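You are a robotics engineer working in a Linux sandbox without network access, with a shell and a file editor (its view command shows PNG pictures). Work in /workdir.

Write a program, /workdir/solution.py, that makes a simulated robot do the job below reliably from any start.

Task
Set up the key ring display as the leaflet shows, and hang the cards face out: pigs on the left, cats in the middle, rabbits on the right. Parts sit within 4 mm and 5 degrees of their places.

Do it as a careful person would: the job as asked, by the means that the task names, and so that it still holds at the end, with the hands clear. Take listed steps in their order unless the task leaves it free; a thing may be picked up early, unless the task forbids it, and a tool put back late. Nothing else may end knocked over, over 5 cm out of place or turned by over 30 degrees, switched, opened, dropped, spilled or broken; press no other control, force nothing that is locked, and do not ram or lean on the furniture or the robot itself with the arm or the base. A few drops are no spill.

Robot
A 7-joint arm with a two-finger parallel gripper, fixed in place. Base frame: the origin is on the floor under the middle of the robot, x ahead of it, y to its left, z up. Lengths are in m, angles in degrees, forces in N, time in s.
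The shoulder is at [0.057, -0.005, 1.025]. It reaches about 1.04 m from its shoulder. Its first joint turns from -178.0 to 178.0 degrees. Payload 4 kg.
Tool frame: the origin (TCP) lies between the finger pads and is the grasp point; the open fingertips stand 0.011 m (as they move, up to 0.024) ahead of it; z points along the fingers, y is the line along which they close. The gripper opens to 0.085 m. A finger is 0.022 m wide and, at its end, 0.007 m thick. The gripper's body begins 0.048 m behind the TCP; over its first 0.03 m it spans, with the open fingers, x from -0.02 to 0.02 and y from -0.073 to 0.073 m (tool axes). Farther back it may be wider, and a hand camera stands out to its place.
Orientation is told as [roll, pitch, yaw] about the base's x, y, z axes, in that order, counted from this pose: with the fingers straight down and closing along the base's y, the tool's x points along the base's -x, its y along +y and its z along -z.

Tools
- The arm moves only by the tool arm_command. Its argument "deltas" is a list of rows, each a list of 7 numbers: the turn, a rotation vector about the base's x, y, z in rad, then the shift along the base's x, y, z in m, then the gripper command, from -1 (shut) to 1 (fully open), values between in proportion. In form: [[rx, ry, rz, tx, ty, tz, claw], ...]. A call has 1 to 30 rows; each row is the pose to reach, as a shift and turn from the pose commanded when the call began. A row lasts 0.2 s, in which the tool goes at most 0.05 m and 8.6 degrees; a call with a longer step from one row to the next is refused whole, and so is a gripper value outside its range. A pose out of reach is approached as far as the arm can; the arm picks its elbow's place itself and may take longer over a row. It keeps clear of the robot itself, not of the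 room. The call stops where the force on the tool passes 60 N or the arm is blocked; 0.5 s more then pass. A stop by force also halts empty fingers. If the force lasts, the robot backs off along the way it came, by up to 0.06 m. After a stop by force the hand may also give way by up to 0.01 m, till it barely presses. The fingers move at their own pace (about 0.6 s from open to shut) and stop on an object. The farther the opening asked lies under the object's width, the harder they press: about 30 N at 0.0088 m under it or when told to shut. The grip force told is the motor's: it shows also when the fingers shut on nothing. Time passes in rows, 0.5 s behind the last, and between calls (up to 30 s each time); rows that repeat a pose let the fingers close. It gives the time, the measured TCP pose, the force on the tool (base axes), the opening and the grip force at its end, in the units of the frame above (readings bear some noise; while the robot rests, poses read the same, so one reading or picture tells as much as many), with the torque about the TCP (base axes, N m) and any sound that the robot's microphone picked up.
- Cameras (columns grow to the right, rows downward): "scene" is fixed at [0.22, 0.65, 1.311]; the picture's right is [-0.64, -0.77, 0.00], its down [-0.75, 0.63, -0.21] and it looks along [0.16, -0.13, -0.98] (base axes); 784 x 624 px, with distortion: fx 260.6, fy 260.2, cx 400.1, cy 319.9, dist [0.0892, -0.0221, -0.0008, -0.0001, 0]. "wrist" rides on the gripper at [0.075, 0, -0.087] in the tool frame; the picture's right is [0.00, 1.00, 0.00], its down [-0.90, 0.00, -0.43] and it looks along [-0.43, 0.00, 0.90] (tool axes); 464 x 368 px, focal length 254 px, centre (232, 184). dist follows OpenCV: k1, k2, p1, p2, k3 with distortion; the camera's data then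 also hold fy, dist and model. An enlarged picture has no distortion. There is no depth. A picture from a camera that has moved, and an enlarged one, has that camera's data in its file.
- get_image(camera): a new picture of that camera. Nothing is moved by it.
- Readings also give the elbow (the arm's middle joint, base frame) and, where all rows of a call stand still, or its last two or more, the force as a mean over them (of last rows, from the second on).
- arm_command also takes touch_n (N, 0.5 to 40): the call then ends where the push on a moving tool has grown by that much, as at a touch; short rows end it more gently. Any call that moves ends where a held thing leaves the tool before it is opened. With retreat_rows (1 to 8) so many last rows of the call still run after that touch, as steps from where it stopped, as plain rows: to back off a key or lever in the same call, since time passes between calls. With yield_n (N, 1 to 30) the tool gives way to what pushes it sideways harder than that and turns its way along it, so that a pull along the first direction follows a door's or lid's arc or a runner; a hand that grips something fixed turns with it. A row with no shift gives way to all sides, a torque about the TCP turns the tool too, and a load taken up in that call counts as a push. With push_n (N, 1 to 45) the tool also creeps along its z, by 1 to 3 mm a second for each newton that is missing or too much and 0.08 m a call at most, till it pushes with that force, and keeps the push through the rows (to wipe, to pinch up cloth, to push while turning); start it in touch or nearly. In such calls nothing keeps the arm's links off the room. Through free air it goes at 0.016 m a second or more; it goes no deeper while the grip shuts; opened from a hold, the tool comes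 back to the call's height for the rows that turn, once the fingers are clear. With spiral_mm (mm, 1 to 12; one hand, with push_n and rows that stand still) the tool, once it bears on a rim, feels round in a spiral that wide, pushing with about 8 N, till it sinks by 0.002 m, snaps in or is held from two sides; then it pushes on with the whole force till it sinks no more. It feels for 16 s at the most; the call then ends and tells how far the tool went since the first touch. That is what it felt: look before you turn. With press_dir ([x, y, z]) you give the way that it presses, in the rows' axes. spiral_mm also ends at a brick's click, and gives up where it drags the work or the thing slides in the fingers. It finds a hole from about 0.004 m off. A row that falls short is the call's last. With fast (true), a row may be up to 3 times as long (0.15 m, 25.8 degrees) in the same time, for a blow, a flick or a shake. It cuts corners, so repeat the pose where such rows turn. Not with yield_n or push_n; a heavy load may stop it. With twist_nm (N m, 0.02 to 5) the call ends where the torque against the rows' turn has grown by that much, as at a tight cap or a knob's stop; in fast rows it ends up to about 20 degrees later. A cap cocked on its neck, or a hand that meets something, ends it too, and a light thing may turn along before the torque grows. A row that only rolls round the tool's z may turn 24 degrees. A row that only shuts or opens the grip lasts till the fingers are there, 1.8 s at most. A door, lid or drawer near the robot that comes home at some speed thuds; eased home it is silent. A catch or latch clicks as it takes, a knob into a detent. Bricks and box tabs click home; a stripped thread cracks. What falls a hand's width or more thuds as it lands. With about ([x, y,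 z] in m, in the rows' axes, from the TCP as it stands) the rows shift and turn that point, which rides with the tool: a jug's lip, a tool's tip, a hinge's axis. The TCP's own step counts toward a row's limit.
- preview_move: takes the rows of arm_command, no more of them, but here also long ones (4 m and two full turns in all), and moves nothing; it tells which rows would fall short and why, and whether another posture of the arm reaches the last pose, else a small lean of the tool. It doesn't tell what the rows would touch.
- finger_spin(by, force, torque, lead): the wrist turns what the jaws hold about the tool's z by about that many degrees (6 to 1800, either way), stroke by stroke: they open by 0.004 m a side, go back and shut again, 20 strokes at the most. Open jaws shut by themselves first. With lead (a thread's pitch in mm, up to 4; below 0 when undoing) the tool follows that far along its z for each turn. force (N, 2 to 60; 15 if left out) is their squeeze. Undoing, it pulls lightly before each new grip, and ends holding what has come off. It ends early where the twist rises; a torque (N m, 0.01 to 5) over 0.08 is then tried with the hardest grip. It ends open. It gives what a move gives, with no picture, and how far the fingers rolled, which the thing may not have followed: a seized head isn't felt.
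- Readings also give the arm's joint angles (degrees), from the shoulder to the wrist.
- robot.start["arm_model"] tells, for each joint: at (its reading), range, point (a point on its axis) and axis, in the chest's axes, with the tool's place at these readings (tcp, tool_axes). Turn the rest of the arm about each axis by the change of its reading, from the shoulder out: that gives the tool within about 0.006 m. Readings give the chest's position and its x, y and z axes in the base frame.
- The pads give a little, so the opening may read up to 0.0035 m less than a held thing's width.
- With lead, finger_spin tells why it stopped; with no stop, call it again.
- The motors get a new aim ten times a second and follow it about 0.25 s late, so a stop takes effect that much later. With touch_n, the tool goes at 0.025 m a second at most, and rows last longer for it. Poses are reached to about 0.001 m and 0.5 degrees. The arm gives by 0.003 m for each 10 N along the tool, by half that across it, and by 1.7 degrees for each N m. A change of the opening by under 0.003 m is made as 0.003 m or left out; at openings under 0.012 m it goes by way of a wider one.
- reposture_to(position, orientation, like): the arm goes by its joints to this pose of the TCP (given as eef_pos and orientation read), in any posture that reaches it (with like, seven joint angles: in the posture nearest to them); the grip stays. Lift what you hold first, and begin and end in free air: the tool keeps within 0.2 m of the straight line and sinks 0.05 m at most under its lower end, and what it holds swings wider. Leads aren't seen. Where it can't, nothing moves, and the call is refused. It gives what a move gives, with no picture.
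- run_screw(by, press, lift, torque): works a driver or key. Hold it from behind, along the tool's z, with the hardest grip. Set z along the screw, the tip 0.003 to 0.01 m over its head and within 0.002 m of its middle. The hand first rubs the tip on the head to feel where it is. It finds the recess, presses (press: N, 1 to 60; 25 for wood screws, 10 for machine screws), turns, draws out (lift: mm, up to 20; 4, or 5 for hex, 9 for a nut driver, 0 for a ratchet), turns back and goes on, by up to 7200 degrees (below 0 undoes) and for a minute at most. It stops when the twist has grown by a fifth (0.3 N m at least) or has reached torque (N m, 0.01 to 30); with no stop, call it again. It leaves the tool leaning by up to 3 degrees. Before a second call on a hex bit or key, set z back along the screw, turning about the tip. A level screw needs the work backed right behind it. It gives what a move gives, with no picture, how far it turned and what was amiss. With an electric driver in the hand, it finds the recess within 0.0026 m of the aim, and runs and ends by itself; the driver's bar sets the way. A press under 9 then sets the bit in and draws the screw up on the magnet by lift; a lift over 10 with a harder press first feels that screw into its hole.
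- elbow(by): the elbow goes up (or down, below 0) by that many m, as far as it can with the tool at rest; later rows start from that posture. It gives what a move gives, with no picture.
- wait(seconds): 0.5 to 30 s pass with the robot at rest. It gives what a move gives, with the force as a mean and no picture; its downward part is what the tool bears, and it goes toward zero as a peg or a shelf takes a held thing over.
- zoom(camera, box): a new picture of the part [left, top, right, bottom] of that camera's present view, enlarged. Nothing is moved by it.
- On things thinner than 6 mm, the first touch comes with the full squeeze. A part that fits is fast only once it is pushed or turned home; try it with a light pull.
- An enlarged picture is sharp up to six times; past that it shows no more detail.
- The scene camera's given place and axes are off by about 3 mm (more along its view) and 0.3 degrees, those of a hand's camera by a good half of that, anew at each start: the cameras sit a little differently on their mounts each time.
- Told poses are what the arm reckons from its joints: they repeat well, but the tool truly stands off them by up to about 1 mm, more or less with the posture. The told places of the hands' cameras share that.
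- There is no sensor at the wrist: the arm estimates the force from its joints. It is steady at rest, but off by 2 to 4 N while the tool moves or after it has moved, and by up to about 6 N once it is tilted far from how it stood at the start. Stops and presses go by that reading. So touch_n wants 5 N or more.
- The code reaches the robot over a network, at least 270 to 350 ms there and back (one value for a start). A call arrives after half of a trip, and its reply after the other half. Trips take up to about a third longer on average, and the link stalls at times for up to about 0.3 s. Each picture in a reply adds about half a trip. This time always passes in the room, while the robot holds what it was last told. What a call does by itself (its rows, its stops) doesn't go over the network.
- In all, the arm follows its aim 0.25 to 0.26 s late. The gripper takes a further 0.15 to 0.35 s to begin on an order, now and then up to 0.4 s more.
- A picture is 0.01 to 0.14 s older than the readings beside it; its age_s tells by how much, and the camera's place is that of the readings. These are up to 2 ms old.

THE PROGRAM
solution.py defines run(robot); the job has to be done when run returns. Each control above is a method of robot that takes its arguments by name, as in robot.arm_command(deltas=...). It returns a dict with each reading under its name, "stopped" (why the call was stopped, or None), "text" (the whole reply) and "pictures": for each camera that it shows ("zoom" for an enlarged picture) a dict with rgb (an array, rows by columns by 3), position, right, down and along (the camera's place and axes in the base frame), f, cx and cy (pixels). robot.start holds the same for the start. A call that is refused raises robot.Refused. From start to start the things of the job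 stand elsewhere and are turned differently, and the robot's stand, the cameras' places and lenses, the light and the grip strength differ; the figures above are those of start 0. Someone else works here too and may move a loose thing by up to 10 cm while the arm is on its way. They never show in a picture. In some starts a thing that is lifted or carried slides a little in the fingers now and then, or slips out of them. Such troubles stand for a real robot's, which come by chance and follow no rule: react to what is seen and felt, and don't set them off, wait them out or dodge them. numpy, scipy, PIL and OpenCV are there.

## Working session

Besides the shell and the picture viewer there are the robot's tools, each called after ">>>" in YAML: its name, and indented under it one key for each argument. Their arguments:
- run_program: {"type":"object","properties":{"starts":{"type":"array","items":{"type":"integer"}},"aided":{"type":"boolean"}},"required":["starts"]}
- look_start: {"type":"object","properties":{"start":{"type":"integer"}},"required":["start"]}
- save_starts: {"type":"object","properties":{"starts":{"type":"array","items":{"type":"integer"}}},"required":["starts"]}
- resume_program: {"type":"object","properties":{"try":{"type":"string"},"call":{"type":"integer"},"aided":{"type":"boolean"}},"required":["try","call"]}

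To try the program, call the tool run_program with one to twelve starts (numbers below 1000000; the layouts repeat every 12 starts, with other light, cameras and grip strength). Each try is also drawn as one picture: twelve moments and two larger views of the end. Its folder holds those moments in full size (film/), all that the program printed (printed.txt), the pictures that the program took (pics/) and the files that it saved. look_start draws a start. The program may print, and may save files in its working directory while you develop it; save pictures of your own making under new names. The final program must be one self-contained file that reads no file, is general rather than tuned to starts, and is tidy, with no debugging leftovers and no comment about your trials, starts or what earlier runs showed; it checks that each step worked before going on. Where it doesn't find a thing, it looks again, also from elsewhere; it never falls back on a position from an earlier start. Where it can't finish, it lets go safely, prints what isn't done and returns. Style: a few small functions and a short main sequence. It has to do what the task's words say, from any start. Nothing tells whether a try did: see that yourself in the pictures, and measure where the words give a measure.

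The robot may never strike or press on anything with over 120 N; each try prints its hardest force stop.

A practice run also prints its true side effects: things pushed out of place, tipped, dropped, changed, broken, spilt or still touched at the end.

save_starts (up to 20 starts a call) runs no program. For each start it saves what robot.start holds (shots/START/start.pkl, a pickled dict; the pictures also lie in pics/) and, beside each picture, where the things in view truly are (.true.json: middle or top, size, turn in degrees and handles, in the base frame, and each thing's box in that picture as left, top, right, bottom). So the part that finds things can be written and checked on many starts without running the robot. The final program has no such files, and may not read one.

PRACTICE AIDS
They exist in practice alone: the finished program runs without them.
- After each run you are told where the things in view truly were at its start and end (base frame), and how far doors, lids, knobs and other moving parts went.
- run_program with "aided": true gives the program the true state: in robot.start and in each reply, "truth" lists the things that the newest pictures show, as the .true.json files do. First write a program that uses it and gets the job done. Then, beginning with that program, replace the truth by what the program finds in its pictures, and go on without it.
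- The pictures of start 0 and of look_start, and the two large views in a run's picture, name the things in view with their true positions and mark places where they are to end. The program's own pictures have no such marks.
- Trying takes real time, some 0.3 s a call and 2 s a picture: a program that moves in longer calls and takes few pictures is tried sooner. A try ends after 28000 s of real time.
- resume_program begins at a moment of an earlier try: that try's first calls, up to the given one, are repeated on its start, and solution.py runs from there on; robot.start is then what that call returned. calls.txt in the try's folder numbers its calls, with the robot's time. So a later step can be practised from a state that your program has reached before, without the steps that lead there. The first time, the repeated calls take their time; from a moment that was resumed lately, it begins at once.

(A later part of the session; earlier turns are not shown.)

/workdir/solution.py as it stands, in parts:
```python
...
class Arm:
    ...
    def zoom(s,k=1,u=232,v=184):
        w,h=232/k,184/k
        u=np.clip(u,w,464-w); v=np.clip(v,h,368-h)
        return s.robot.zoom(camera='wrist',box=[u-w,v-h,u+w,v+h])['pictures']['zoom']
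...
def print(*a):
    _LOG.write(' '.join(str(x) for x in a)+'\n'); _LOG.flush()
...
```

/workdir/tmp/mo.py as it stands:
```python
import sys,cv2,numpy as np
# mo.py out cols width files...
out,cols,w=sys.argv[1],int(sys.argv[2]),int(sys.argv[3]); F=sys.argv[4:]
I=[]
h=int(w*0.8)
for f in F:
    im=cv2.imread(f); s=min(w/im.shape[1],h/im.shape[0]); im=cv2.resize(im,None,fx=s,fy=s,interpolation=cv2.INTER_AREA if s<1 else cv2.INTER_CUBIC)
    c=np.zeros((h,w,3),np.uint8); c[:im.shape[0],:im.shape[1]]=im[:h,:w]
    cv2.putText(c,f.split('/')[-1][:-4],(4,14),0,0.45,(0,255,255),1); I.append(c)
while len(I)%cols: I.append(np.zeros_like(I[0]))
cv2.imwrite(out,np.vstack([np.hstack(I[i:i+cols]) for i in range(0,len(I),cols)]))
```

```bash
cd /workdir; mkdir -p src; cat > src/a_geometry.py <<'E'
"""Sets up the key ring display from its kit and hangs the cards.

Every part is a small model (edges, colours, boxes, grips). Its pose is found by fitting that model to pictures;
a grip is chosen that suits both where the part lies and where it goes, with a rest in between where none does.
Poses are 4x4 matrices in the base frame. A box is the pose that maps the cube from -1 to 1 onto it.
"""
import itertools
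import warnings
from dataclasses import dataclass, field

import cv2
import numpy as np
from numpy.linalg import inv, norm
from scipy.spatial.transform import Rotation

MM = 0.001
X, Y, Z = np.eye(3)
EYE = np.eye(4)
rng = np.random.default_rng(0)


class Trouble(Exception):
    """A step did not work; the bench has to be looked over again."""


# ---------------------------------------------------------------- geometry

def unit(v):
    return v / np.maximum(norm(v, axis=-1, keepdims=True), 1e-12)


def pose(rotation=np.eye(3), origin=np.zeros(3)):
    rotation, origin = np.asarray(rotation), np.asarray(origin)
    T = np.zeros(np.broadcast_shapes(rotation.shape[:-2], origin.shape[:-1]) + (4, 4))
    T[..., :3, :3], T[..., :3, 3], T[..., 3, 3] = rotation, origin, 1
    return T


def shift(v):
    return pose(origin=v)


def at(x=0.0, y=0.0, z=0.0):
    """A shift given in mm."""
    return shift(np.stack(np.broadcast_arrays(x, y, z), -1) * MM)


def spin(vectors):
    vectors = np.asarray(vectors, float)
    return Rotation.from_rotvec(vectors.reshape(-1, 3)).as_matrix().reshape(vectors.shape[:-1] + (3, 3))


def turn(axis, degrees):
    return pose(spin(np.radians(degrees)[..., None] * axis))


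def facing(z, x, origin=np.zeros(3)):
    """The pose with this z axis whose x axis is nearest to x."""
    z = unit(np.asarray(z, float))
    y = unit(np.cross(z, x))
    return pose(np.stack([np.cross(y, z), y, z], -1), origin)


def origin(T):
    return T[..., :3, 3]


def apply(T, points):
    return points @ np.swapaxes(T[..., :3, :3], -1, -2) + T[..., None, :3, 3]


def products(*families):
    """All products of one pose from each family."""
    T = EYE[None]
    for family in families:
        T = (T[:, None] @ np.reshape(family, (1, -1, 4, 4))).reshape(-1, 4, 4)
    return T


def nudged(T, step, axes=np.eye(3)):
    """T turned about its own origin by step[:3] and shifted by step[3:], both along the given axes."""
    return pose(spin(step[..., :3] @ axes.T) @ T[..., :3, :3], origin(T) + step[..., 3:] @ axes.T)


def step_between(A, B):
    """The step that nudges A onto B."""
    turned = B[..., :3, :3] @ np.swapaxes(A[..., :3, :3], -1, -2)
    vectors = Rotation.from_matrix(turned.reshape(-1, 3, 3)).as_rotvec().reshape(turned.shape[:-1])
    return np.concatenate([vectors, np.broadcast_to(origin(B) - origin(A), vectors.shape)], -1)


def apart(A, B):
    """Distance (m) and angle (degrees) between poses."""
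    step = step_between(A, B)
    return norm(step[..., 3:], axis=-1), np.degrees(norm(step[..., :3], axis=-1))


def heading(v):
    return np.degrees(np.arctan2(v[..., 1], v[..., 0]))


def box(x, y, z):
    """A box from its ranges in mm; a single number is a size about the middle."""
    ranges = np.array([(-r / 2, r / 2) if np.isscalar(r) else sorted(r) for r in (x, y, z)]) * MM
    return pose(np.diag(np.diff(ranges)[:, 0] / 2), ranges.mean(1))


CORNERS = np.array(list(itertools.product((-1.0, 1.0), repeat=3)))


def gaps(A, B):
    """A lower bound of the distance between boxes A[i] and B[i], by separating axes; below 0 where they overlap."""
    a, b = np.swapaxes(A[:, :3, :3], 1, 2), np.swapaxes(B[:, :3, :3], 1, 2)
    crossed = np.cross(unit(a)[:, :, None], unit(b)[:, None]).reshape(-1, 9, 3) + 1e-5 * unit(a)[:, :1]
    axes = unit(np.concatenate([a, b, crossed], 1))
    spans = np.concatenate([A[:, :3, :3], B[:, :3, :3], (origin(A) - origin(B))[..., None]], 2)
    along = np.abs(axes @ spans)
    return (along[..., 6] - along[..., :6].sum(-1)).max(1)


def clearance(bodies, obstacles, most=0.03):
    """For each body (a row of boxes), its distance from the nearest obstacle, up to most."""
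    result = np.full(len(bodies), most)
    flat = bodies.reshape(-1, 4, 4)
    reach = np.abs(flat[:, :3, :3]).sum(2)
    for obstacle in obstacles:
        distance = np.abs(origin(flat) - origin(obstacle)) - reach - np.abs(obstacle[:3, :3]).sum(1)
        near = np.flatnonzero((distance < most).all(1))
        near = near[result[near // bodies.shape[1]] > -0.01]
        if len(near):
            found = gaps(flat[near], np.broadcast_to(obstacle, (len(near), 4, 4)))
            np.minimum.at(result, near // bodies.shape[1], found)
    return result


def hidden(eye, points, boxes, skin=1.5 * MM):
    """Which points have a box between them and the eye."""
    if not len(boxes):
        return np.zeros(len(points), bool)
    to_box = inv(boxes)
    ends = apply(to_box, points + unit(eye - points) * skin)
    ways = apply(to_box, eye[None]) - ends + 1e-12
    first, second = (-1 - ends) / ways, (1 - ends) / ways
    enter, leave = np.minimum(first, second).max(-1), np.maximum(first, second).min(-1)
    return (np.maximum(enter, 0) < np.minimum(leave, 1)).any(0)


E
cat > src/b_kinematics.py <<'E'
# ---------------------------------------------------------------- the arm's shape

SHOULDER = np.array([0.06, 0.0, 1.025])
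UPPER_ARM, FOREARM, HAND = 0.4208, 0.3143, 0.3095
JOINT_LIMITS = np.array([172, 122, 100, 142, 170, 114, 168.0])
OPEN = 0.085
LENS = facing([-0.43, 0, 0.903], Y, [0.075, 0, -0.087])


def fingertip(width):
    """How far the fingertips stand ahead of the TCP at this opening."""
    return np.interp(width, [0, 0.02, 0.035, 0.046, 0.06, 0.072, OPEN], [24.1, 23.8, 22.6, 21.2, 18.5, 15.3, 11]) * MM


def hand_boxes(width):
    """The two pads, the backs of the fingers, then the rest of the hand up to the wrist, in the tool frame."""
    w, tip = width / 2 / MM, fingertip(width) / MM
    return np.array([box(22, (s * w, s * (w + 7.5)), (tip - 38, tip)) for s in (-1, 1)]
                    + [box(14, (s * w, s * (w + 13.5)), (tip - 38, tip - 7)) for s in (-1, 1)]
                    + [box(28, 2 * w + 34, (tip - 46, tip - 38)), box(39, 2 * w + 70, (tip - 60, tip - 45)),
                       box(39, 124 + 0.6 * w, (-100, tip - 60)), box(76, 84, (-200, -100)),
                       box((-53, -30), 30, (-122, -84)), box((40, 97), 28, (-125, -83)),
                       box((33, 79), 92, (-170, -134)), box(88, 88, (-355, -200))])


def links(joints):
    """Poses of the upper arm, the forearm and the tool for joint angles."""
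    q = np.moveaxis(np.asarray(joints, float), -1, 0)
    upper = shift(SHOULDER) @ turn(Z, q[0]) @ turn(Y, q[1])
    fore = upper @ shift(Z * UPPER_ARM) @ turn(Z, -q[2]) @ turn(Y, q[3])
    tool = fore @ shift(Z * FOREARM) @ turn(Z, -q[4]) @ turn(Y, q[5]) @ turn(Z, 180 - q[6]) @ shift(Z * HAND)
    return upper, fore, tool


def arm_boxes(joints):
    upper, fore, _ = links(joints)
    return np.stack([upper @ box(90, 110, (100, 460)), fore @ box(84, 96, (-40, 340))], -3)


def postures(tools, swivels=np.arange(-75.0, 76, 15)):
    """For each tool pose: joint angles for several places of the elbow, and how strained each is (inf: no reach)."""
    to_wrist = (origin(tools) - HAND * tools[:, :3, 2] - SHOULDER)[:, None]
    far = norm(to_wrist, axis=-1, keepdims=True)
    line = to_wrist / far
    foot = (UPPER_ARM ** 2 - FOREARM ** 2 + far ** 2) / (2 * far)
    up, swivel = unit(Z - line * line[..., 2:]), np.radians(swivels)[:, None]
    radius = np.sqrt(np.maximum(UPPER_ARM ** 2 - foot ** 2, 0))
    elbow = unit(foot * line + radius * (np.cos(swivel) * up + np.sin(swivel) * np.cross(line, up)))
    side = np.where((elbow[..., :2] * line[..., :2]).sum(-1) < 0, -1, 1)
    q1, q2 = heading(elbow * side[..., None]), side * np.degrees(np.arccos(elbow[..., 2]))
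    upper = (turn(Z, q1) @ turn(Y, q2))[..., :3, :3]
    fore = (unit(to_wrist - UPPER_ARM * elbow)[..., None, :] @ upper)[..., 0, :]
    q3, q4 = -heading(fore), np.degrees(np.arccos(np.clip(fore[..., 2], -1, 1)))
    wrist = np.swapaxes(upper @ (turn(Z, -q3) @ turn(Y, q4))[..., :3, :3], -1, -2) @ tools[:, None, :3, :3]
    q5, q6 = -heading(wrist[..., 2]), np.degrees(np.arccos(np.clip(wrist[..., 2, 2], -1, 1)))
    q = np.stack([q1, q2, q3, q4, q5, q6, heading(wrist[..., 2, :])], -1)
    q = (np.concatenate([q, q * [1, 1, 1, 1, 1, -1, 1] + [0, 0, 0, 0, 180, 0, 180]], 1) + 180) % 360 - 180
    spare = JOINT_LIMITS - np.abs(q)
    strain = np.abs(q) @ [0, 0, 0.006, 0, 0.003, 0, 0.001] + 0.04 * np.maximum(15 - spare, 0).sum(-1)
    strain += np.maximum(far[..., 0] - 0.70, 0) / 0.02
    return q, np.where((spare > 0).all(-1) & (far[..., 0] < 0.731), strain, np.inf)


E
cat > tmp/t.py <<'E'
exec(open('src/a_geometry.py').read()+open('src/b_kinematics.py').read())
import time
q=np.random.uniform(-1,1,(2000,7))*[60,60,40,1,100,100,150]+[50,20,0,0,0,0,0]; q[:,3]=np.random.uniform(30,130,2000)
T=links(q)[2]; t=time.time(); Q,s=postures(T); print(time.time()-t, np.isfinite(s).any(1).mean())
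ok=np.isfinite(s); d,a=apart(links(Q)[2],T[:,None]); print(d[ok].max(),a[ok].max())
E
python3 tmp/t.py
cat > dev/e.py <<'E'
import pickle,traceback
R0=np.diag([-1.,1,-1])
def hop(robot,st,q,T=None,depth=0):
    T=links(q)[2] if T is None else T
    try:
        st['r']=robot.reposture_to(position=origin(T).tolist(),orientation=Rotation.from_matrix(T[:3,:3]@R0).as_euler('xyz',degrees=True).tolist(),like=list(q))
    except robot.Refused as e:
        print('refused',depth,np.round(st['r']['joint angles']),np.round(q))
        if depth>2: raise
        hop(robot,st,(np.array(st['r']['joint angles'])+q)/2,None,depth+1); hop(robot,st,q,T,depth+1)
def run(robot):
  try:
    st={'r':robot.start}; T=robot.start['truth']
    def hd(a): return turn(Z,a)[:3,0]
    def down(az,t): return turn(Z,az)@turn(Y,-t)@turn(X,180)
    def go(T):
        q,s=postures(T[None]); q=q[0][(s[0]+0.002*np.abs(q[0]-st['r']['joint angles']).max(1)).argmin()]; hop(robot,st,q,T)
    P=[t for t in T if t['name']=='peg panel']; yaw=P[0]['yaw']; A,B=hd(yaw),hd(yaw+90)
    far=max((np.array(t['centre']) for t in P),key=lambda c:c@B)
    O=far+0.2956*A-0.1285*B; O[2]=0.749
    out={'O':O,'yaw':yaw,'truth':T,'survey':[],'cal':[],'fing':[]}
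    def Zm(box): return robot.zoom(camera='wrist',box=box)['pictures']['zoom']
    for s in (0.38,0.08,-0.25):
        R=down(yaw+90,30); go(shift(O+A*s-B*0.08+Z*0.48-R[:3,:3]@origin(LENS))@R)
        out['survey'].append(([Zm([u,v,u+232,v+184]) for u in (0,232) for v in (0,120)],st['r']))
    c=O+0.29*A-0.089*B+Z*0.02
    for az,t in ((0,25),(100,10),(-100,10),(0,55)):
        R=down(yaw+90+az,t); go(shift(c-origin(R@LENS@shift(Z*0.3)))@R); out['cal'].append((Zm([116,92,348,276]),st['r']))
    go(shift(c+Z*0.09)@down(yaw+90,20))
    for w in (0.085,0.046,0.02):
        r=robot.arm_command(deltas=[[0]*6+[w/0.0425-1]]*5); d=w/2/0.125*254
        out['fing'].append(([Zm([u-58,199,u+58,291]) for u in (int(232-d-8),int(232+d+8))],r))
    pickle.dump(out,open('out.pkl','wb'))
  except Exception as e: print(repr(e))
E
cat src/a_* src/b_* dev/e.py > solution.py
```

```text
0.0434720516204834 0.9995
8.532656686679829e-14 3.784942218390697e-12
```

>>> run_program:
  starts: [10]
  aided: true

```text
start 10: the program ran to its end; ended at 21 s after 17 calls; force stops 0; side effects: none; picture: runs/010_start10/film.png
truly, at the start (base frame, m): display plinth middle [0.35, 0.441, 0.764], turned 23.0 degrees; grooved post middle [0.067, 0.573, 0.764], turned -114.0 degrees; grooved post middle [0.114, 0.618, 0.764], turned -114.0 degrees; peg panel middle [0.249, 0.752, 0.797], turned -46.0 degrees; dark wooden peg middle [0.455, 0.255, 0.78], turned -46.0 degrees; pig key ring card middle [0.634, 0.304, 0.792], turned -46.0 degrees; dark wooden peg middle [0.493, 0.215, 0.78], turned -46.0 degrees; cat key ring card middle [0.689, 0.246, 0.792], turned -46.0 degrees; dark wooden peg middle [0.531, 0.175, 0.78], turned -46.0 degrees; rabbit key ring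 card middle [0.639, 0.45, 0.744], turned 134.0 degrees; peg panel middle [0.209, 0.714, 0.797], turned -46.0 degrees; dark wooden peg middle [0.416, 0.218, 0.78], turned -46.0 degrees; pig key ring card middle [0.594, 0.193, 0.756], turned -136.0 degrees; dark wooden peg middle [0.454, 0.178, 0.78], turned -46.0 degrees; cat key ring card middle [0.471, 0.344, 0.756], turned 164.0 degrees; dark wooden peg middle [0.492, 0.138, 0.78], turned -46.0 degrees
truly, at the end (base frame, m): display plinth middle [0.35, 0.441, 0.764], turned 23.0 degrees; grooved post middle [0.067, 0.573, 0.764], turned -114.0 degrees; grooved post middle [0.114, 0.618, 0.764], turned -114.0 degrees; peg panel middle [0.249, 0.752, 0.797], turned -46.0 degrees; dark wooden peg middle [0.455, 0.255, 0.78], turned -46.0 degrees; pig key ring card middle [0.634, 0.304, 0.792], turned -46.0 degrees; dark wooden peg middle [0.493, 0.215, 0.78], turned -46.0 degrees; cat key ring card middle [0.689, 0.246, 0.792], turned -46.0 degrees; dark wooden peg middle [0.531, 0.175, 0.78], turned -46.0 degrees; rabbit key ring card middle [0.639, 0.45, 0.744], turned 134.0 degrees; peg panel middle [0.209, 0.714, 0.797], turned -46.0 degrees; dark wooden peg middle [0.416, 0.218, 0.78], turned -46.0 degrees; pig key ring card middle [0.594, 0.193, 0.756], turned -136.0 degrees; cat key ring card middle [0.471, 0.344, 0.756], turned 164.0 degrees; dark wooden peg middle [0.492, 0.138, 0.78], turned -46.0 degrees; rabbit key ring card middle [0.532, 0.286, 0.76], turned 133.0 degrees
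refused 0 [ 48.  -4.  -3. 105.   4.  49.  -8.] [ 97.  20.   0.  77.  26.  66. -60.]
refused 1 [ 70.   8.  -4.  91.  16.  58. -35.] [ 97.  20.   0.  77.  26.  66. -60.]
refused 2 [ 83.  14.  -3.  84.  21.  62. -48.] [ 97.  20.   0.  77.  26.  66. -60.]
refused 3 [ 88.  17.  -4.  80.  25.  65. -54.] [ 97.  20.   0.  77.  26.  66. -60.]
Refused('it found no way there; nothing moved')
```

```bash
cd /workdir; cat > tmp/t.py <<'E'
import pickle,numpy as np,cv2
def ray(s,uv):
    p=pickle.load(open(f'shots/{s}/start.pkl','rb'))['pictures']['scene']
    K=np.array([[p['f'],0,p['cx']],[0,p['fy'],p['cy']],[0,0,1]])
    x,y=cv2.undistortPoints(np.array([[uv]],float),K,p['dist'])[0,0]
    d=p['right']*x+p['down']*y+p['along']; return p['position'],d/np.linalg.norm(d)
def tri(L):
    A=0;b=0
    for s,uv in L:
        o,d=ray(s,uv); M=np.eye(3)-np.outer(d,d); A=A+M; b=b+M@o
    return np.linalg.solve(A,b)
print(tri([(0,(655,331)),(1,(570,278)),(2,(580,566)),(5,(467,238)),(10,(620,478)),(11,(611,394))]))
for s,uv in [(0,(783,314)),(1,(783,100)),(5,(535,0)),(10,(783,463)),(11,(783,357)),(2,(670,623))]:
    o,d=ray(s,uv); t=np.linspace(0,1.5,300)[:,None]; P=o+t*d; i=np.linalg.norm(P[:,:2]-[-0.07,0.13],axis=1).argmin(); print(s,P[i])
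E
python3 tmp/t.py; ls runs/010_start10/film; python3 tmp/mo.py tmp/a.png 3 500 runs/010_start10/film/11* runs/007_start4/pics/020_wrist.png runs/009_start1/film/05*
```

```text
[-0.05506645  0.16495183  0.73819101]
0 [-0.07972127  0.13390004  0.88640784]
1 [-0.07065214  0.13311681  1.20630758]
5 [-0.0524929   0.12191161  1.21891364]
10 [-0.06490677  0.1278871   1.02327699]
11 [-0.0695559   0.13119747  1.05130001]
2 [-0.07943292  0.13268021  0.88481001]
00_0s.png
01_0s.png
02_7s.png
03_7s.png
04_7s.png
05_12s.png
06_12s.png
07_19s.png
08_19s.png
09_19s.png
10_21s.png
11_21s.png
```

View /workdir/tmp/a.png

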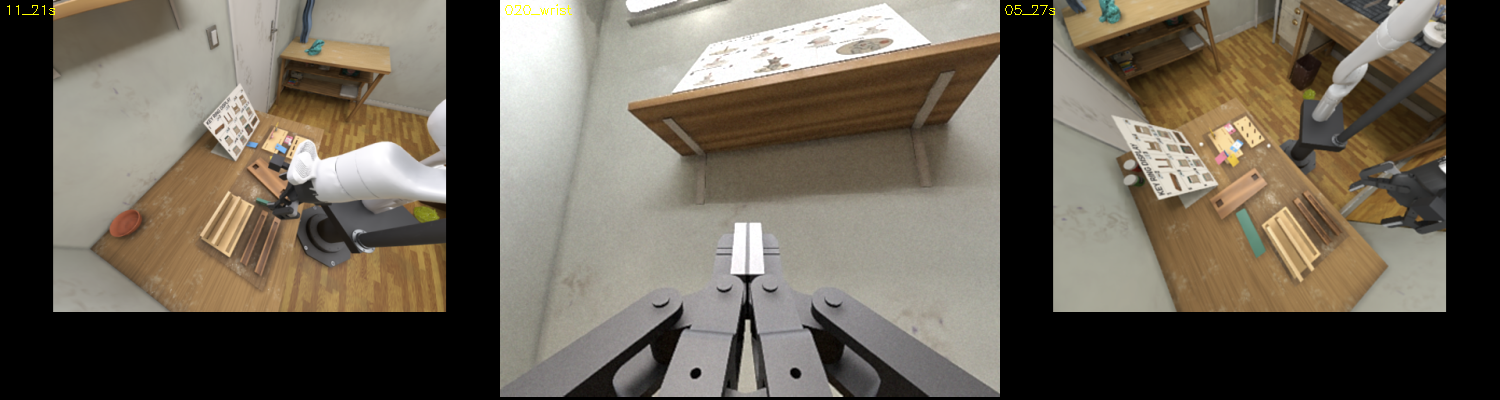

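```bash
cd /workdir && ls -la . src dev tmp runs && cat src/a_geometry.py src/b_kinematics.py
```

```text
.:
total 52
drwxr-xr-x  9 agent agent  4096 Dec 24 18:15 .
drwxr-xr-x 22 root  root   4096 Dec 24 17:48 ..
drwxr-xr-x  2 agent agent  4096 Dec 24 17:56 dev
drwxr-xr-x  2 agent agent  4096 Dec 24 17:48 pics
drwxr-xr-x 23 agent agent  4096 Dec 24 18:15 runs
drwxr-xr-x 14 agent agent  4096 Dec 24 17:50 shots
-rw-r--r--  1 agent agent 10609 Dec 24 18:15 solution.py
drwxr-xr-x  2 agent agent  4096 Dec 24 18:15 src
drwxr-xr-x  3 agent agent  4096 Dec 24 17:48 start0
drwxr-xr-x  2 agent agent  4096 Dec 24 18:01 tmp

dev:
total 20
drwxr-xr-x 2 agent agent 4096 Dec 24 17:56 .
drwxr-xr-x 9 agent agent 4096 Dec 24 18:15 ..
-rw-r--r-- 1 agent agent 1919 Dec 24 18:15 e.py
-rw-r--r-- 1 agent agent 4268 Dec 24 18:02 x0.py

runs:
total 92
drwxr-xr-x 23 agent agent 4096 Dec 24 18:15 .
drwxr-xr-x  9 agent agent 4096 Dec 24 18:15 ..
drwxr-xr-x  3 agent agent 4096 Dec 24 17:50 002_start1
drwxr-xr-x  4 agent agent 4096 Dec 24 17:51 003_start2
drwxr-xr-x  4 agent agent 4096 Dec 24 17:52 004_start0
drwxr-xr-x  4 agent agent 4096 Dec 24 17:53 004_start8
drwxr-xr-x  4 agent agent 4096 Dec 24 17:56 005_start2
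drwxr-xr-x  4 agent agent 4096 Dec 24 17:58 006_start2
drwxr-xr-x  4 agent agent 4096 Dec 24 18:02 007_start4
drwxr-xr-x  4 agent agent 4096 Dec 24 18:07 008_start2
drwxr-xr-x  4 agent agent 4096 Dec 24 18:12 009_start0
drwxr-xr-x  4 agent agent 4096 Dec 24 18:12 009_start1
drwxr-xr-x  4 agent agent 4096 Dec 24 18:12 009_start10
drwxr-xr-x  4 agent agent 4096 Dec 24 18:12 009_start11
drwxr-xr-x  4 agent agent 4096 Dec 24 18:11 009_start2
drwxr-xr-x  4 agent agent 4096 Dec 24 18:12 009_start3
drwxr-xr-x  4 agent agent 4096 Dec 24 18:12 009_start4
drwxr-xr-x  4 agent agent 4096 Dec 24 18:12 009_start5
drwxr-xr-x  4 agent agent 4096 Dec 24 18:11 009_start6
drwxr-xr-x  4 agent agent 4096 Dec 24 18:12 009_start7
drwxr-xr-x  4 agent agent 4096 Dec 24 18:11 009_start8
drwxr-xr-x  4 agent agent 4096 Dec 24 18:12 009_start9
drwxr-xr-x  4 agent agent 4096 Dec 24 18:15 010_start10

src:
total 20
drwxr-xr-x 2 agent agent 4096 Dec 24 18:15 .
drwxr-xr-x 9 agent agent 4096 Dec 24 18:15 ..
-rw-r--r-- 1 agent agent 5170 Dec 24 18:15 a_geometry.py
-rw-r--r-- 1 agent agent 3520 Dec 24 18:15 b_kinematics.py

tmp:
total 12560
drwxr-xr-x 2 agent agent    4096 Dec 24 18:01 .
drwxr-xr-x 9 agent agent    4096 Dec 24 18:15 ..
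-rw-r--r-- 1 agent agent  688141 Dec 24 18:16 a.png
-rw-r--r-- 1 agent agent 2199638 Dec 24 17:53 b.png
-rw-r--r-- 1 agent agent 3412358 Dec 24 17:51 m0.png
-rw-r--r-- 1 agent agent 3319356 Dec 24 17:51 m1.png
-rw-r--r-- 1 agent agent 3202957 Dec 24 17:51 m2.png
-rw-r--r-- 1 agent agent     597 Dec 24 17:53 mo.py
-rw-r--r-- 1 agent agent     535 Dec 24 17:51 mont.py
-rw-r--r-- 1 agent agent     808 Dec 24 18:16 t.py
-rw-r--r-- 1 agent agent     621 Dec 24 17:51 tr.py
"""Sets up the key ring display from its kit and hangs the cards.

Every part is a small model (edges, colours, boxes, grips). Its pose is found by fitting that model to pictures;
a grip is chosen that suits both where the part lies and where it goes, with a rest in between where none does.
Poses are 4x4 matrices in the base frame. A box is the pose that maps the cube from -1 to 1 onto it.
"""
import itertools
import warnings
from dataclasses import dataclass, field

import cv2
import numpy as np
from numpy.linalg import inv, norm
from scipy.spatial.transform import Rotation

MM = 0.001
X, Y, Z = np.eye(3)
EYE = np.eye(4)
rng = np.random.default_rng(0)


class Trouble(Exception):
    """A step did not work; the bench has to be looked over again."""


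# ---------------------------------------------------------------- geometry

def unit(v):
    return v / np.maximum(norm(v, axis=-1, keepdims=True), 1e-12)


def pose(rotation=np.eye(3), origin=np.zeros(3)):
    rotation, origin = np.asarray(rotation), np.asarray(origin)
    T = np.zeros(np.broadcast_shapes(rotation.shape[:-2], origin.shape[:-1]) + (4, 4))
    T[..., :3, :3], T[..., :3, 3], T[..., 3, 3] = rotation, origin, 1
    return T


def shift(v):
    return pose(origin=v)


def at(x=0.0, y=0.0, z=0.0):
    """A shift given in mm."""
    return shift(np.stack(np.broadcast_arrays(x, y, z), -1) * MM)


def spin(vectors):
    vectors = np.asarray(vectors, float)
    return Rotation.from_rotvec(vectors.reshape(-1, 3)).as_matrix().reshape(vectors.shape[:-1] + (3, 3))


def turn(axis, degrees):
    return pose(spin(np.radians(degrees)[..., None] * axis))


def facing(z, x, origin=np.zeros(3)):
    """The pose with this z axis whose x axis is nearest to x."""
    z = unit(np.asarray(z, float))
    y = unit(np.cross(z, x))
    return pose(np.stack([np.cross(y, z), y, z], -1), origin)


def origin(T):
    return T[..., :3, 3]


def apply(T, points):
    return points @ np.swapaxes(T[..., :3, :3], -1, -2) + T[..., None, :3, 3]


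def products(*families):
    """All products of one pose from each family."""
    T = EYE[None]
    for family in families:
        T = (T[:, None] @ np.reshape(family, (1, -1, 4, 4))).reshape(-1, 4, 4)
    return T


def nudged(T, step, axes=np.eye(3)):
    """T turned about its own origin by step[:3] and shifted by step[3:], both along the given axes."""
    return pose(spin(step[..., :3] @ axes.T) @ T[..., :3, :3], origin(T) + step[..., 3:] @ axes.T)


def step_between(A, B):
    """The step that nudges A onto B."""
    turned = B[..., :3, :3] @ np.swapaxes(A[..., :3, :3], -1, -2)
    vectors = Rotation.from_matrix(turned.reshape(-1, 3, 3)).as_rotvec().reshape(turned.shape[:-1])
    return np.concatenate([vectors, np.broadcast_to(origin(B) - origin(A), vectors.shape)], -1)


def apart(A, B):
    """Distance (m) and angle (degrees) between poses."""
    step = step_between(A, B)
    return norm(step[..., 3:], axis=-1), np.degrees(norm(step[..., :3], axis=-1))


def heading(v):
    return np.degrees(np.arctan2(v[..., 1], v[..., 0]))


def box(x, y, z):
    """A box from its ranges in mm; a single number is a size about the middle."""
    ranges = np.array([(-r / 2, r / 2) if np.isscalar(r) else sorted(r) for r in (x, y, z)]) * MM
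    return pose(np.diag(np.diff(ranges)[:, 0] / 2), ranges.mean(1))


CORNERS = np.array(list(itertools.product((-1.0, 1.0), repeat=3)))


def gaps(A, B):
    """A lower bound of the distance between boxes A[i] and B[i], by separating axes; below 0 where they overlap."""
    a, b = np.swapaxes(A[:, :3, :3], 1, 2), np.swapaxes(B[:, :3, :3], 1, 2)
    crossed = np.cross(unit(a)[:, :, None], unit(b)[:, None]).reshape(-1, 9, 3) + 1e-5 * unit(a)[:, :1]
    axes = unit(np.concatenate([a, b, crossed], 1))
    spans = np.concatenate([A[:, :3, :3], B[:, :3, :3], (origin(A) - origin(B))[..., None]], 2)
    along = np.abs(axes @ spans)
    return (along[..., 6] - along[..., :6].sum(-1)).max(1)


def clearance(bodies, obstacles, most=0.03):
    """For each body (a row of boxes), its distance from the nearest obstacle, up to most."""
    result = np.full(len(bodies), most)
    flat = bodies.reshape(-1, 4, 4)
    reach = np.abs(flat[:, :3, :3]).sum(2)
    for obstacle in obstacles:
        distance = np.abs(origin(flat) - origin(obstacle)) - reach - np.abs(obstacle[:3, :3]).sum(1)
        near = np.flatnonzero((distance < most).all(1))
        near = near[result[near // bodies.shape[1]] > -0.01]
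        if len(near):
            found = gaps(flat[near], np.broadcast_to(obstacle, (len(near), 4, 4)))
            np.minimum.at(result, near // bodies.shape[1], found)
    return result


def hidden(eye, points, boxes, skin=1.5 * MM):
    """Which points have a box between them and the eye."""
    if not len(boxes):
        return np.zeros(len(points), bool)
    to_box = inv(boxes)
    ends = apply(to_box, points + unit(eye - points) * skin)
    ways = apply(to_box, eye[None]) - ends + 1e-12
    first, second = (-1 - ends) / ways, (1 - ends) / ways
    enter, leave = np.minimum(first, second).max(-1), np.maximum(first, second).min(-1)
    return (np.maximum(enter, 0) < np.minimum(leave, 1)).any(0)


# ---------------------------------------------------------------- the arm's shape

SHOULDER = np.array([0.06, 0.0, 1.025])
UPPER_ARM, FOREARM, HAND = 0.4208, 0.3143, 0.3095
JOINT_LIMITS = np.array([172, 122, 100, 142, 170, 114, 168.0])
OPEN = 0.085
LENS = facing([-0.43, 0, 0.903], Y, [0.075, 0, -0.087])


def fingertip(width):
    """How far the fingertips stand ahead of the TCP at this opening."""
    return np.interp(width, [0, 0.02, 0.035, 0.046, 0.06, 0.072, OPEN], [24.1, 23.8, 22.6, 21.2, 18.5, 15.3, 11]) * MM


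def hand_boxes(width):
    """The two pads, the backs of the fingers, then the rest of the hand up to the wrist, in the tool frame."""
    w, tip = width / 2 / MM, fingertip(width) / MM
    return np.array([box(22, (s * w, s * (w + 7.5)), (tip - 38, tip)) for s in (-1, 1)]
                    + [box(14, (s * w, s * (w + 13.5)), (tip - 38, tip - 7)) for s in (-1, 1)]
                    + [box(28, 2 * w + 34, (tip - 46, tip - 38)), box(39, 2 * w + 70, (tip - 60, tip - 45)),
                       box(39, 124 + 0.6 * w, (-100, tip - 60)), box(76, 84, (-200, -100)),
                       box((-53, -30), 30, (-122, -84)), box((40, 97), 28, (-125, -83)),
                       box((33, 79), 92, (-170, -134)), box(88, 88, (-355, -200))])


def links(joints):
    """Poses of the upper arm, the forearm and the tool for joint angles."""
    q = np.moveaxis(np.asarray(joints, float), -1, 0)
    upper = shift(SHOULDER) @ turn(Z, q[0]) @ turn(Y, q[1])
    fore = upper @ shift(Z * UPPER_ARM) @ turn(Z, -q[2]) @ turn(Y, q[3])
    tool = fore @ shift(Z * FOREARM) @ turn(Z, -q[4]) @ turn(Y, q[5]) @ turn(Z, 180 - q[6]) @ shift(Z * HAND)
    return upper, fore, tool


def arm_boxes(joints):
    upper, fore, _ = links(joints)
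    return np.stack([upper @ box(90, 110, (100, 460)), fore @ box(84, 96, (-40, 340))], -3)


def postures(tools, swivels=np.arange(-75.0, 76, 15)):
    """For each tool pose: joint angles for several places of the elbow, and how strained each is (inf: no reach)."""
    to_wrist = (origin(tools) - HAND * tools[:, :3, 2] - SHOULDER)[:, None]
    far = norm(to_wrist, axis=-1, keepdims=True)
    line = to_wrist / far
    foot = (UPPER_ARM ** 2 - FOREARM ** 2 + far ** 2) / (2 * far)
    up, swivel = unit(Z - line * line[..., 2:]), np.radians(swivels)[:, None]
    radius = np.sqrt(np.maximum(UPPER_ARM ** 2 - foot ** 2, 0))
    elbow = unit(foot * line + radius * (np.cos(swivel) * up + np.sin(swivel) * np.cross(line, up)))
    side = np.where((elbow[..., :2] * line[..., :2]).sum(-1) < 0, -1, 1)
    q1, q2 = heading(elbow * side[..., None]), side * np.degrees(np.arccos(elbow[..., 2]))
    upper = (turn(Z, q1) @ turn(Y, q2))[..., :3, :3]
    fore = (unit(to_wrist - UPPER_ARM * elbow)[..., None, :] @ upper)[..., 0, :]
    q3, q4 = -heading(fore), np.degrees(np.arccos(np.clip(fore[..., 2], -1, 1)))
    wrist = np.swapaxes(upper @ (turn(Z, -q3) @ turn(Y, q4))[..., :3, :3], -1, -2) @ tools[:, None, :3, :3]
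    q5, q6 = -heading(wrist[..., 2]), np.degrees(np.arccos(np.clip(wrist[..., 2, 2], -1, 1)))
    q = np.stack([q1, q2, q3, q4, q5, q6, heading(wrist[..., 2, :])], -1)
    q = (np.concatenate([q, q * [1, 1, 1, 1, 1, -1, 1] + [0, 0, 0, 0, 180, 0, 180]], 1) + 180) % 360 - 180
    spare = JOINT_LIMITS - np.abs(q)
    strain = np.abs(q) @ [0, 0, 0.006, 0, 0.003, 0, 0.001] + 0.04 * np.maximum(15 - spare, 0).sum(-1)
    strain += np.maximum(far[..., 0] - 0.70, 0) / 0.02
    return q, np.where((spare > 0).all(-1) & (far[..., 0] < 0.731), strain, np.inf)
```

```bash
cd /workdir && cat dev/e.py && cat tmp/mo.py
```

```text
import pickle,traceback
R0=np.diag([-1.,1,-1])
def hop(robot,st,q,T=None,depth=0):
    T=links(q)[2] if T is None else T
    try:
        st['r']=robot.reposture_to(position=origin(T).tolist(),orientation=Rotation.from_matrix(T[:3,:3]@R0).as_euler('xyz',degrees=True).tolist(),like=list(q))
    except robot.Refused as e:
        print('refused',depth,np.round(st['r']['joint angles']),np.round(q))
        if depth>2: raise
        hop(robot,st,(np.array(st['r']['joint angles'])+q)/2,None,depth+1); hop(robot,st,q,T,depth+1)
def run(robot):
  try:
    st={'r':robot.start}; T=robot.start['truth']
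    def hd(a): return turn(Z,a)[:3,0]
    def down(az,t): return turn(Z,az)@turn(Y,-t)@turn(X,180)
    def go(T):
        q,s=postures(T[None]); q=q[0][(s[0]+0.002*np.abs(q[0]-st['r']['joint angles']).max(1)).argmin()]; hop(robot,st,q,T)
    P=[t for t in T if t['name']=='peg panel']; yaw=P[0]['yaw']; A,B=hd(yaw),hd(yaw+90)
    far=max((np.array(t['centre']) for t in P),key=lambda c:c@B)
    O=far+0.2956*A-0.1285*B; O[2]=0.749
    out={'O':O,'yaw':yaw,'truth':T,'survey':[],'cal':[],'fing':[]}
    def Zm(box): return robot.zoom(camera='wrist',box=box)['pictures']['zoom']
    for s in (0.38,0.08,-0.25):
        R=down(yaw+90,30); go(shift(O+A*s-B*0.08+Z*0.48-R[:3,:3]@origin(LENS))@R)
        out['survey'].append(([Zm([u,v,u+232,v+184]) for u in (0,232) for v in (0,120)],st['r']))
    c=O+0.29*A-0.089*B+Z*0.02
    for az,t in ((0,25),(100,10),(-100,10),(0,55)):
        R=down(yaw+90+az,t); go(shift(c-origin(R@LENS@shift(Z*0.3)))@R); out['cal'].append((Zm([116,92,348,276]),st['r']))
    go(shift(c+Z*0.09)@down(yaw+90,20))
    for w in (0.085,0.046,0.02):
        r=robot.arm_command(deltas=[[0]*6+[w/0.0425-1]]*5); d=w/2/0.125*254
        out['fing'].append(([Zm([u-58,199,u+58,291]) for u in (int(232-d-8),int(232+d+8))],r))
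    pickle.dump(out,open('out.pkl','wb'))
  except Exception as e: print(repr(e))
import sys,cv2,numpy as np
# mo.py out cols width files...
out,cols,w=sys.argv[1],int(sys.argv[2]),int(sys.argv[3]); F=sys.argv[4:]
I=[]
h=int(w*0.8)
for f in F:
    im=cv2.imread(f); s=min(w/im.shape[1],h/im.shape[0]); im=cv2.resize(im,None,fx=s,fy=s,interpolation=cv2.INTER_AREA if s<1 else cv2.INTER_CUBIC)
    c=np.zeros((h,w,3),np.uint8); c[:im.shape[0],:im.shape[1]]=im[:h,:w]
    cv2.putText(c,f.split('/')[-1][:-4],(4,14),0,0.45,(0,255,255),1); I.append(c)
while len(I)%cols: I.append(np.zeros_like(I[0]))
cv2.imwrite(out,np.vstack([np.hstack(I[i:i+cols]) for i in range(0,len(I),cols)]))
```

View /workdir/start0/pics/000_scene.png

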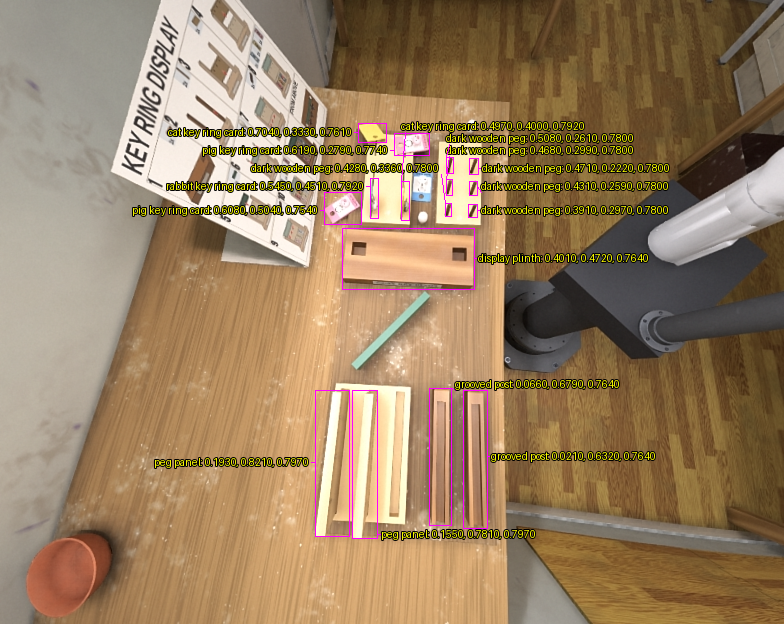

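```bash
cd /workdir && ls runs/006_start2/pics runs/003_start2/pics runs/005_start2/pics | grep -v json | head -80; cat runs/006_start2/calls.txt | head -50; cat shots/0/pics/000_scene.true.json | head -c 1500
```

```text
runs/003_start2/pics:
000_scene.png
000_wrist.png
001_zoom.png
002_zoom.png
003_zoom.png
004_zoom.png
005_zoom.png

runs/005_start2/pics:
000_scene.png
000_wrist.png
005_zoom.png
006_zoom.png
007_zoom.png
009_scene.png

runs/006_start2/pics:
000_scene.png
000_wrist.png
007_zoom.png
012_zoom.png
017_zoom.png
022_zoom.png
027_zoom.png
033_zoom.png
038_zoom.png
043_zoom.png
048_zoom.png
053_zoom.png
058_zoom.png
063_zoom.png
070_zoom.png
1 8.6 s reposture_to
2 9.8 s arm_command
3 12.4 s reposture_to
4 13.7 s arm_command
5 14.0 s zoom
6 15.3 s arm_command
7 20.2 s reposture_to
8 21.6 s arm_command
9 21.8 s zoom
10 24.9 s arm_command
11 33.5 s reposture_to
12 35.3 s arm_command
13 35.6 s zoom
14 38.2 s arm_command
15 44.5 s reposture_to
16 46.1 s arm_command
17 46.4 s zoom
18 48.1 s arm_command
19 54.2 s reposture_to
20 56.5 s arm_command
21 56.8 s zoom
22 59.2 s arm_command
23 64.6 s reposture_to
24 65.6 s arm_command
25 65.8 s zoom
26 67.0 s arm_command
27 69.4 s reposture_to
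28 70.3 s arm_command
29 70.6 s zoom
30 71.7 s arm_command
31 76.8 s reposture_to
32 78.2 s arm_command
33 78.5 s zoom
34 80.0 s arm_command
35 83.9 s reposture_to
36 85.3 s arm_command
37 85.6 s zoom
38 87.1 s arm_command
39 88.5 s reposture_to
40 89.6 s arm_command
41 89.9 s zoom
42 92.0 s arm_command
43 97.0 s reposture_to
44 97.9 s arm_command
45 98.2 s zoom
46 99.5 s arm_command
47 101.7 s reposture_to
48 102.7 s arm_command
49 103.0 s zoom
50 104.2 s arm_command
{"time_s": 0.0, "things": [{"name": "display plinth", "centre": [0.401, 0.472, 0.764], "size": [0.28, 0.115, 0.03], "yaw": -133.0, "tilt": 0, "foot_top_z": [0.749, 0.779], "box": [342, 228, 474, 289]}, {"name": "grooved post", "centre": [0.021, 0.632, 0.764], "size": [0.03, 0.03, 0.222], "yaw": -1.0, "tilt": 90, "foot_top_z": [0.749, 0.779], "box": [463, 390, 487, 528]}, {"name": "grooved post", "centre": [0.066, 0.679, 0.764], "size": [0.03, 0.03, 0.222], "yaw": -1.0, "tilt": 90, "foot_top_z": [0.749, 0.779], "box": [429, 388, 451, 525]}, {"name": "peg panel", "centre": [0.193, 0.821, 0.797], "size": [0.206, 0.015, 0.084], "yaw": -43.0, "tilt": 0, "foot_top_z": [0.755, 0.839], "box": [315, 390, 349, 536]}, {"name": "dark wooden peg", "centre": [0.428, 0.336, 0.78], "size": [0.008, 0.008, 0.05], "yaw": -43.0, "tilt": 0, "foot_top_z": [0.755, 0.805], "box": [445, 203, 451, 216]}, {"name": "pig key ring card", "centre": [0.608, 0.504, 0.754], "size": [0.046, 0.015, 0.076], "yaw": -9.0, "tilt": 97, "foot_top_z": [0.74, 0.768], "box": [324, 192, 361, 224]}, {"name": "dark wooden peg", "centre": [0.468, 0.299, 0.78], "size": [0.008, 0.008, 0.05], "yaw": -43.0, "tilt": 0, "foot_top_z": [0.755, 0.805], "box": [446, 179, 452, 195]}, {"name": "cat key ring card", "centre": [0.704, 0.333, 0.761], "size": [0.046, 0.015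, 0.076], "yaw": -110.0, "tilt": 71, "foot_top_z": [0.738, 0.783], "box": [358, 123, 386, 142]}, {"name": "dark wooden peg", "centre": [0.508, 0.261, 0.78], "size": [0.008
```

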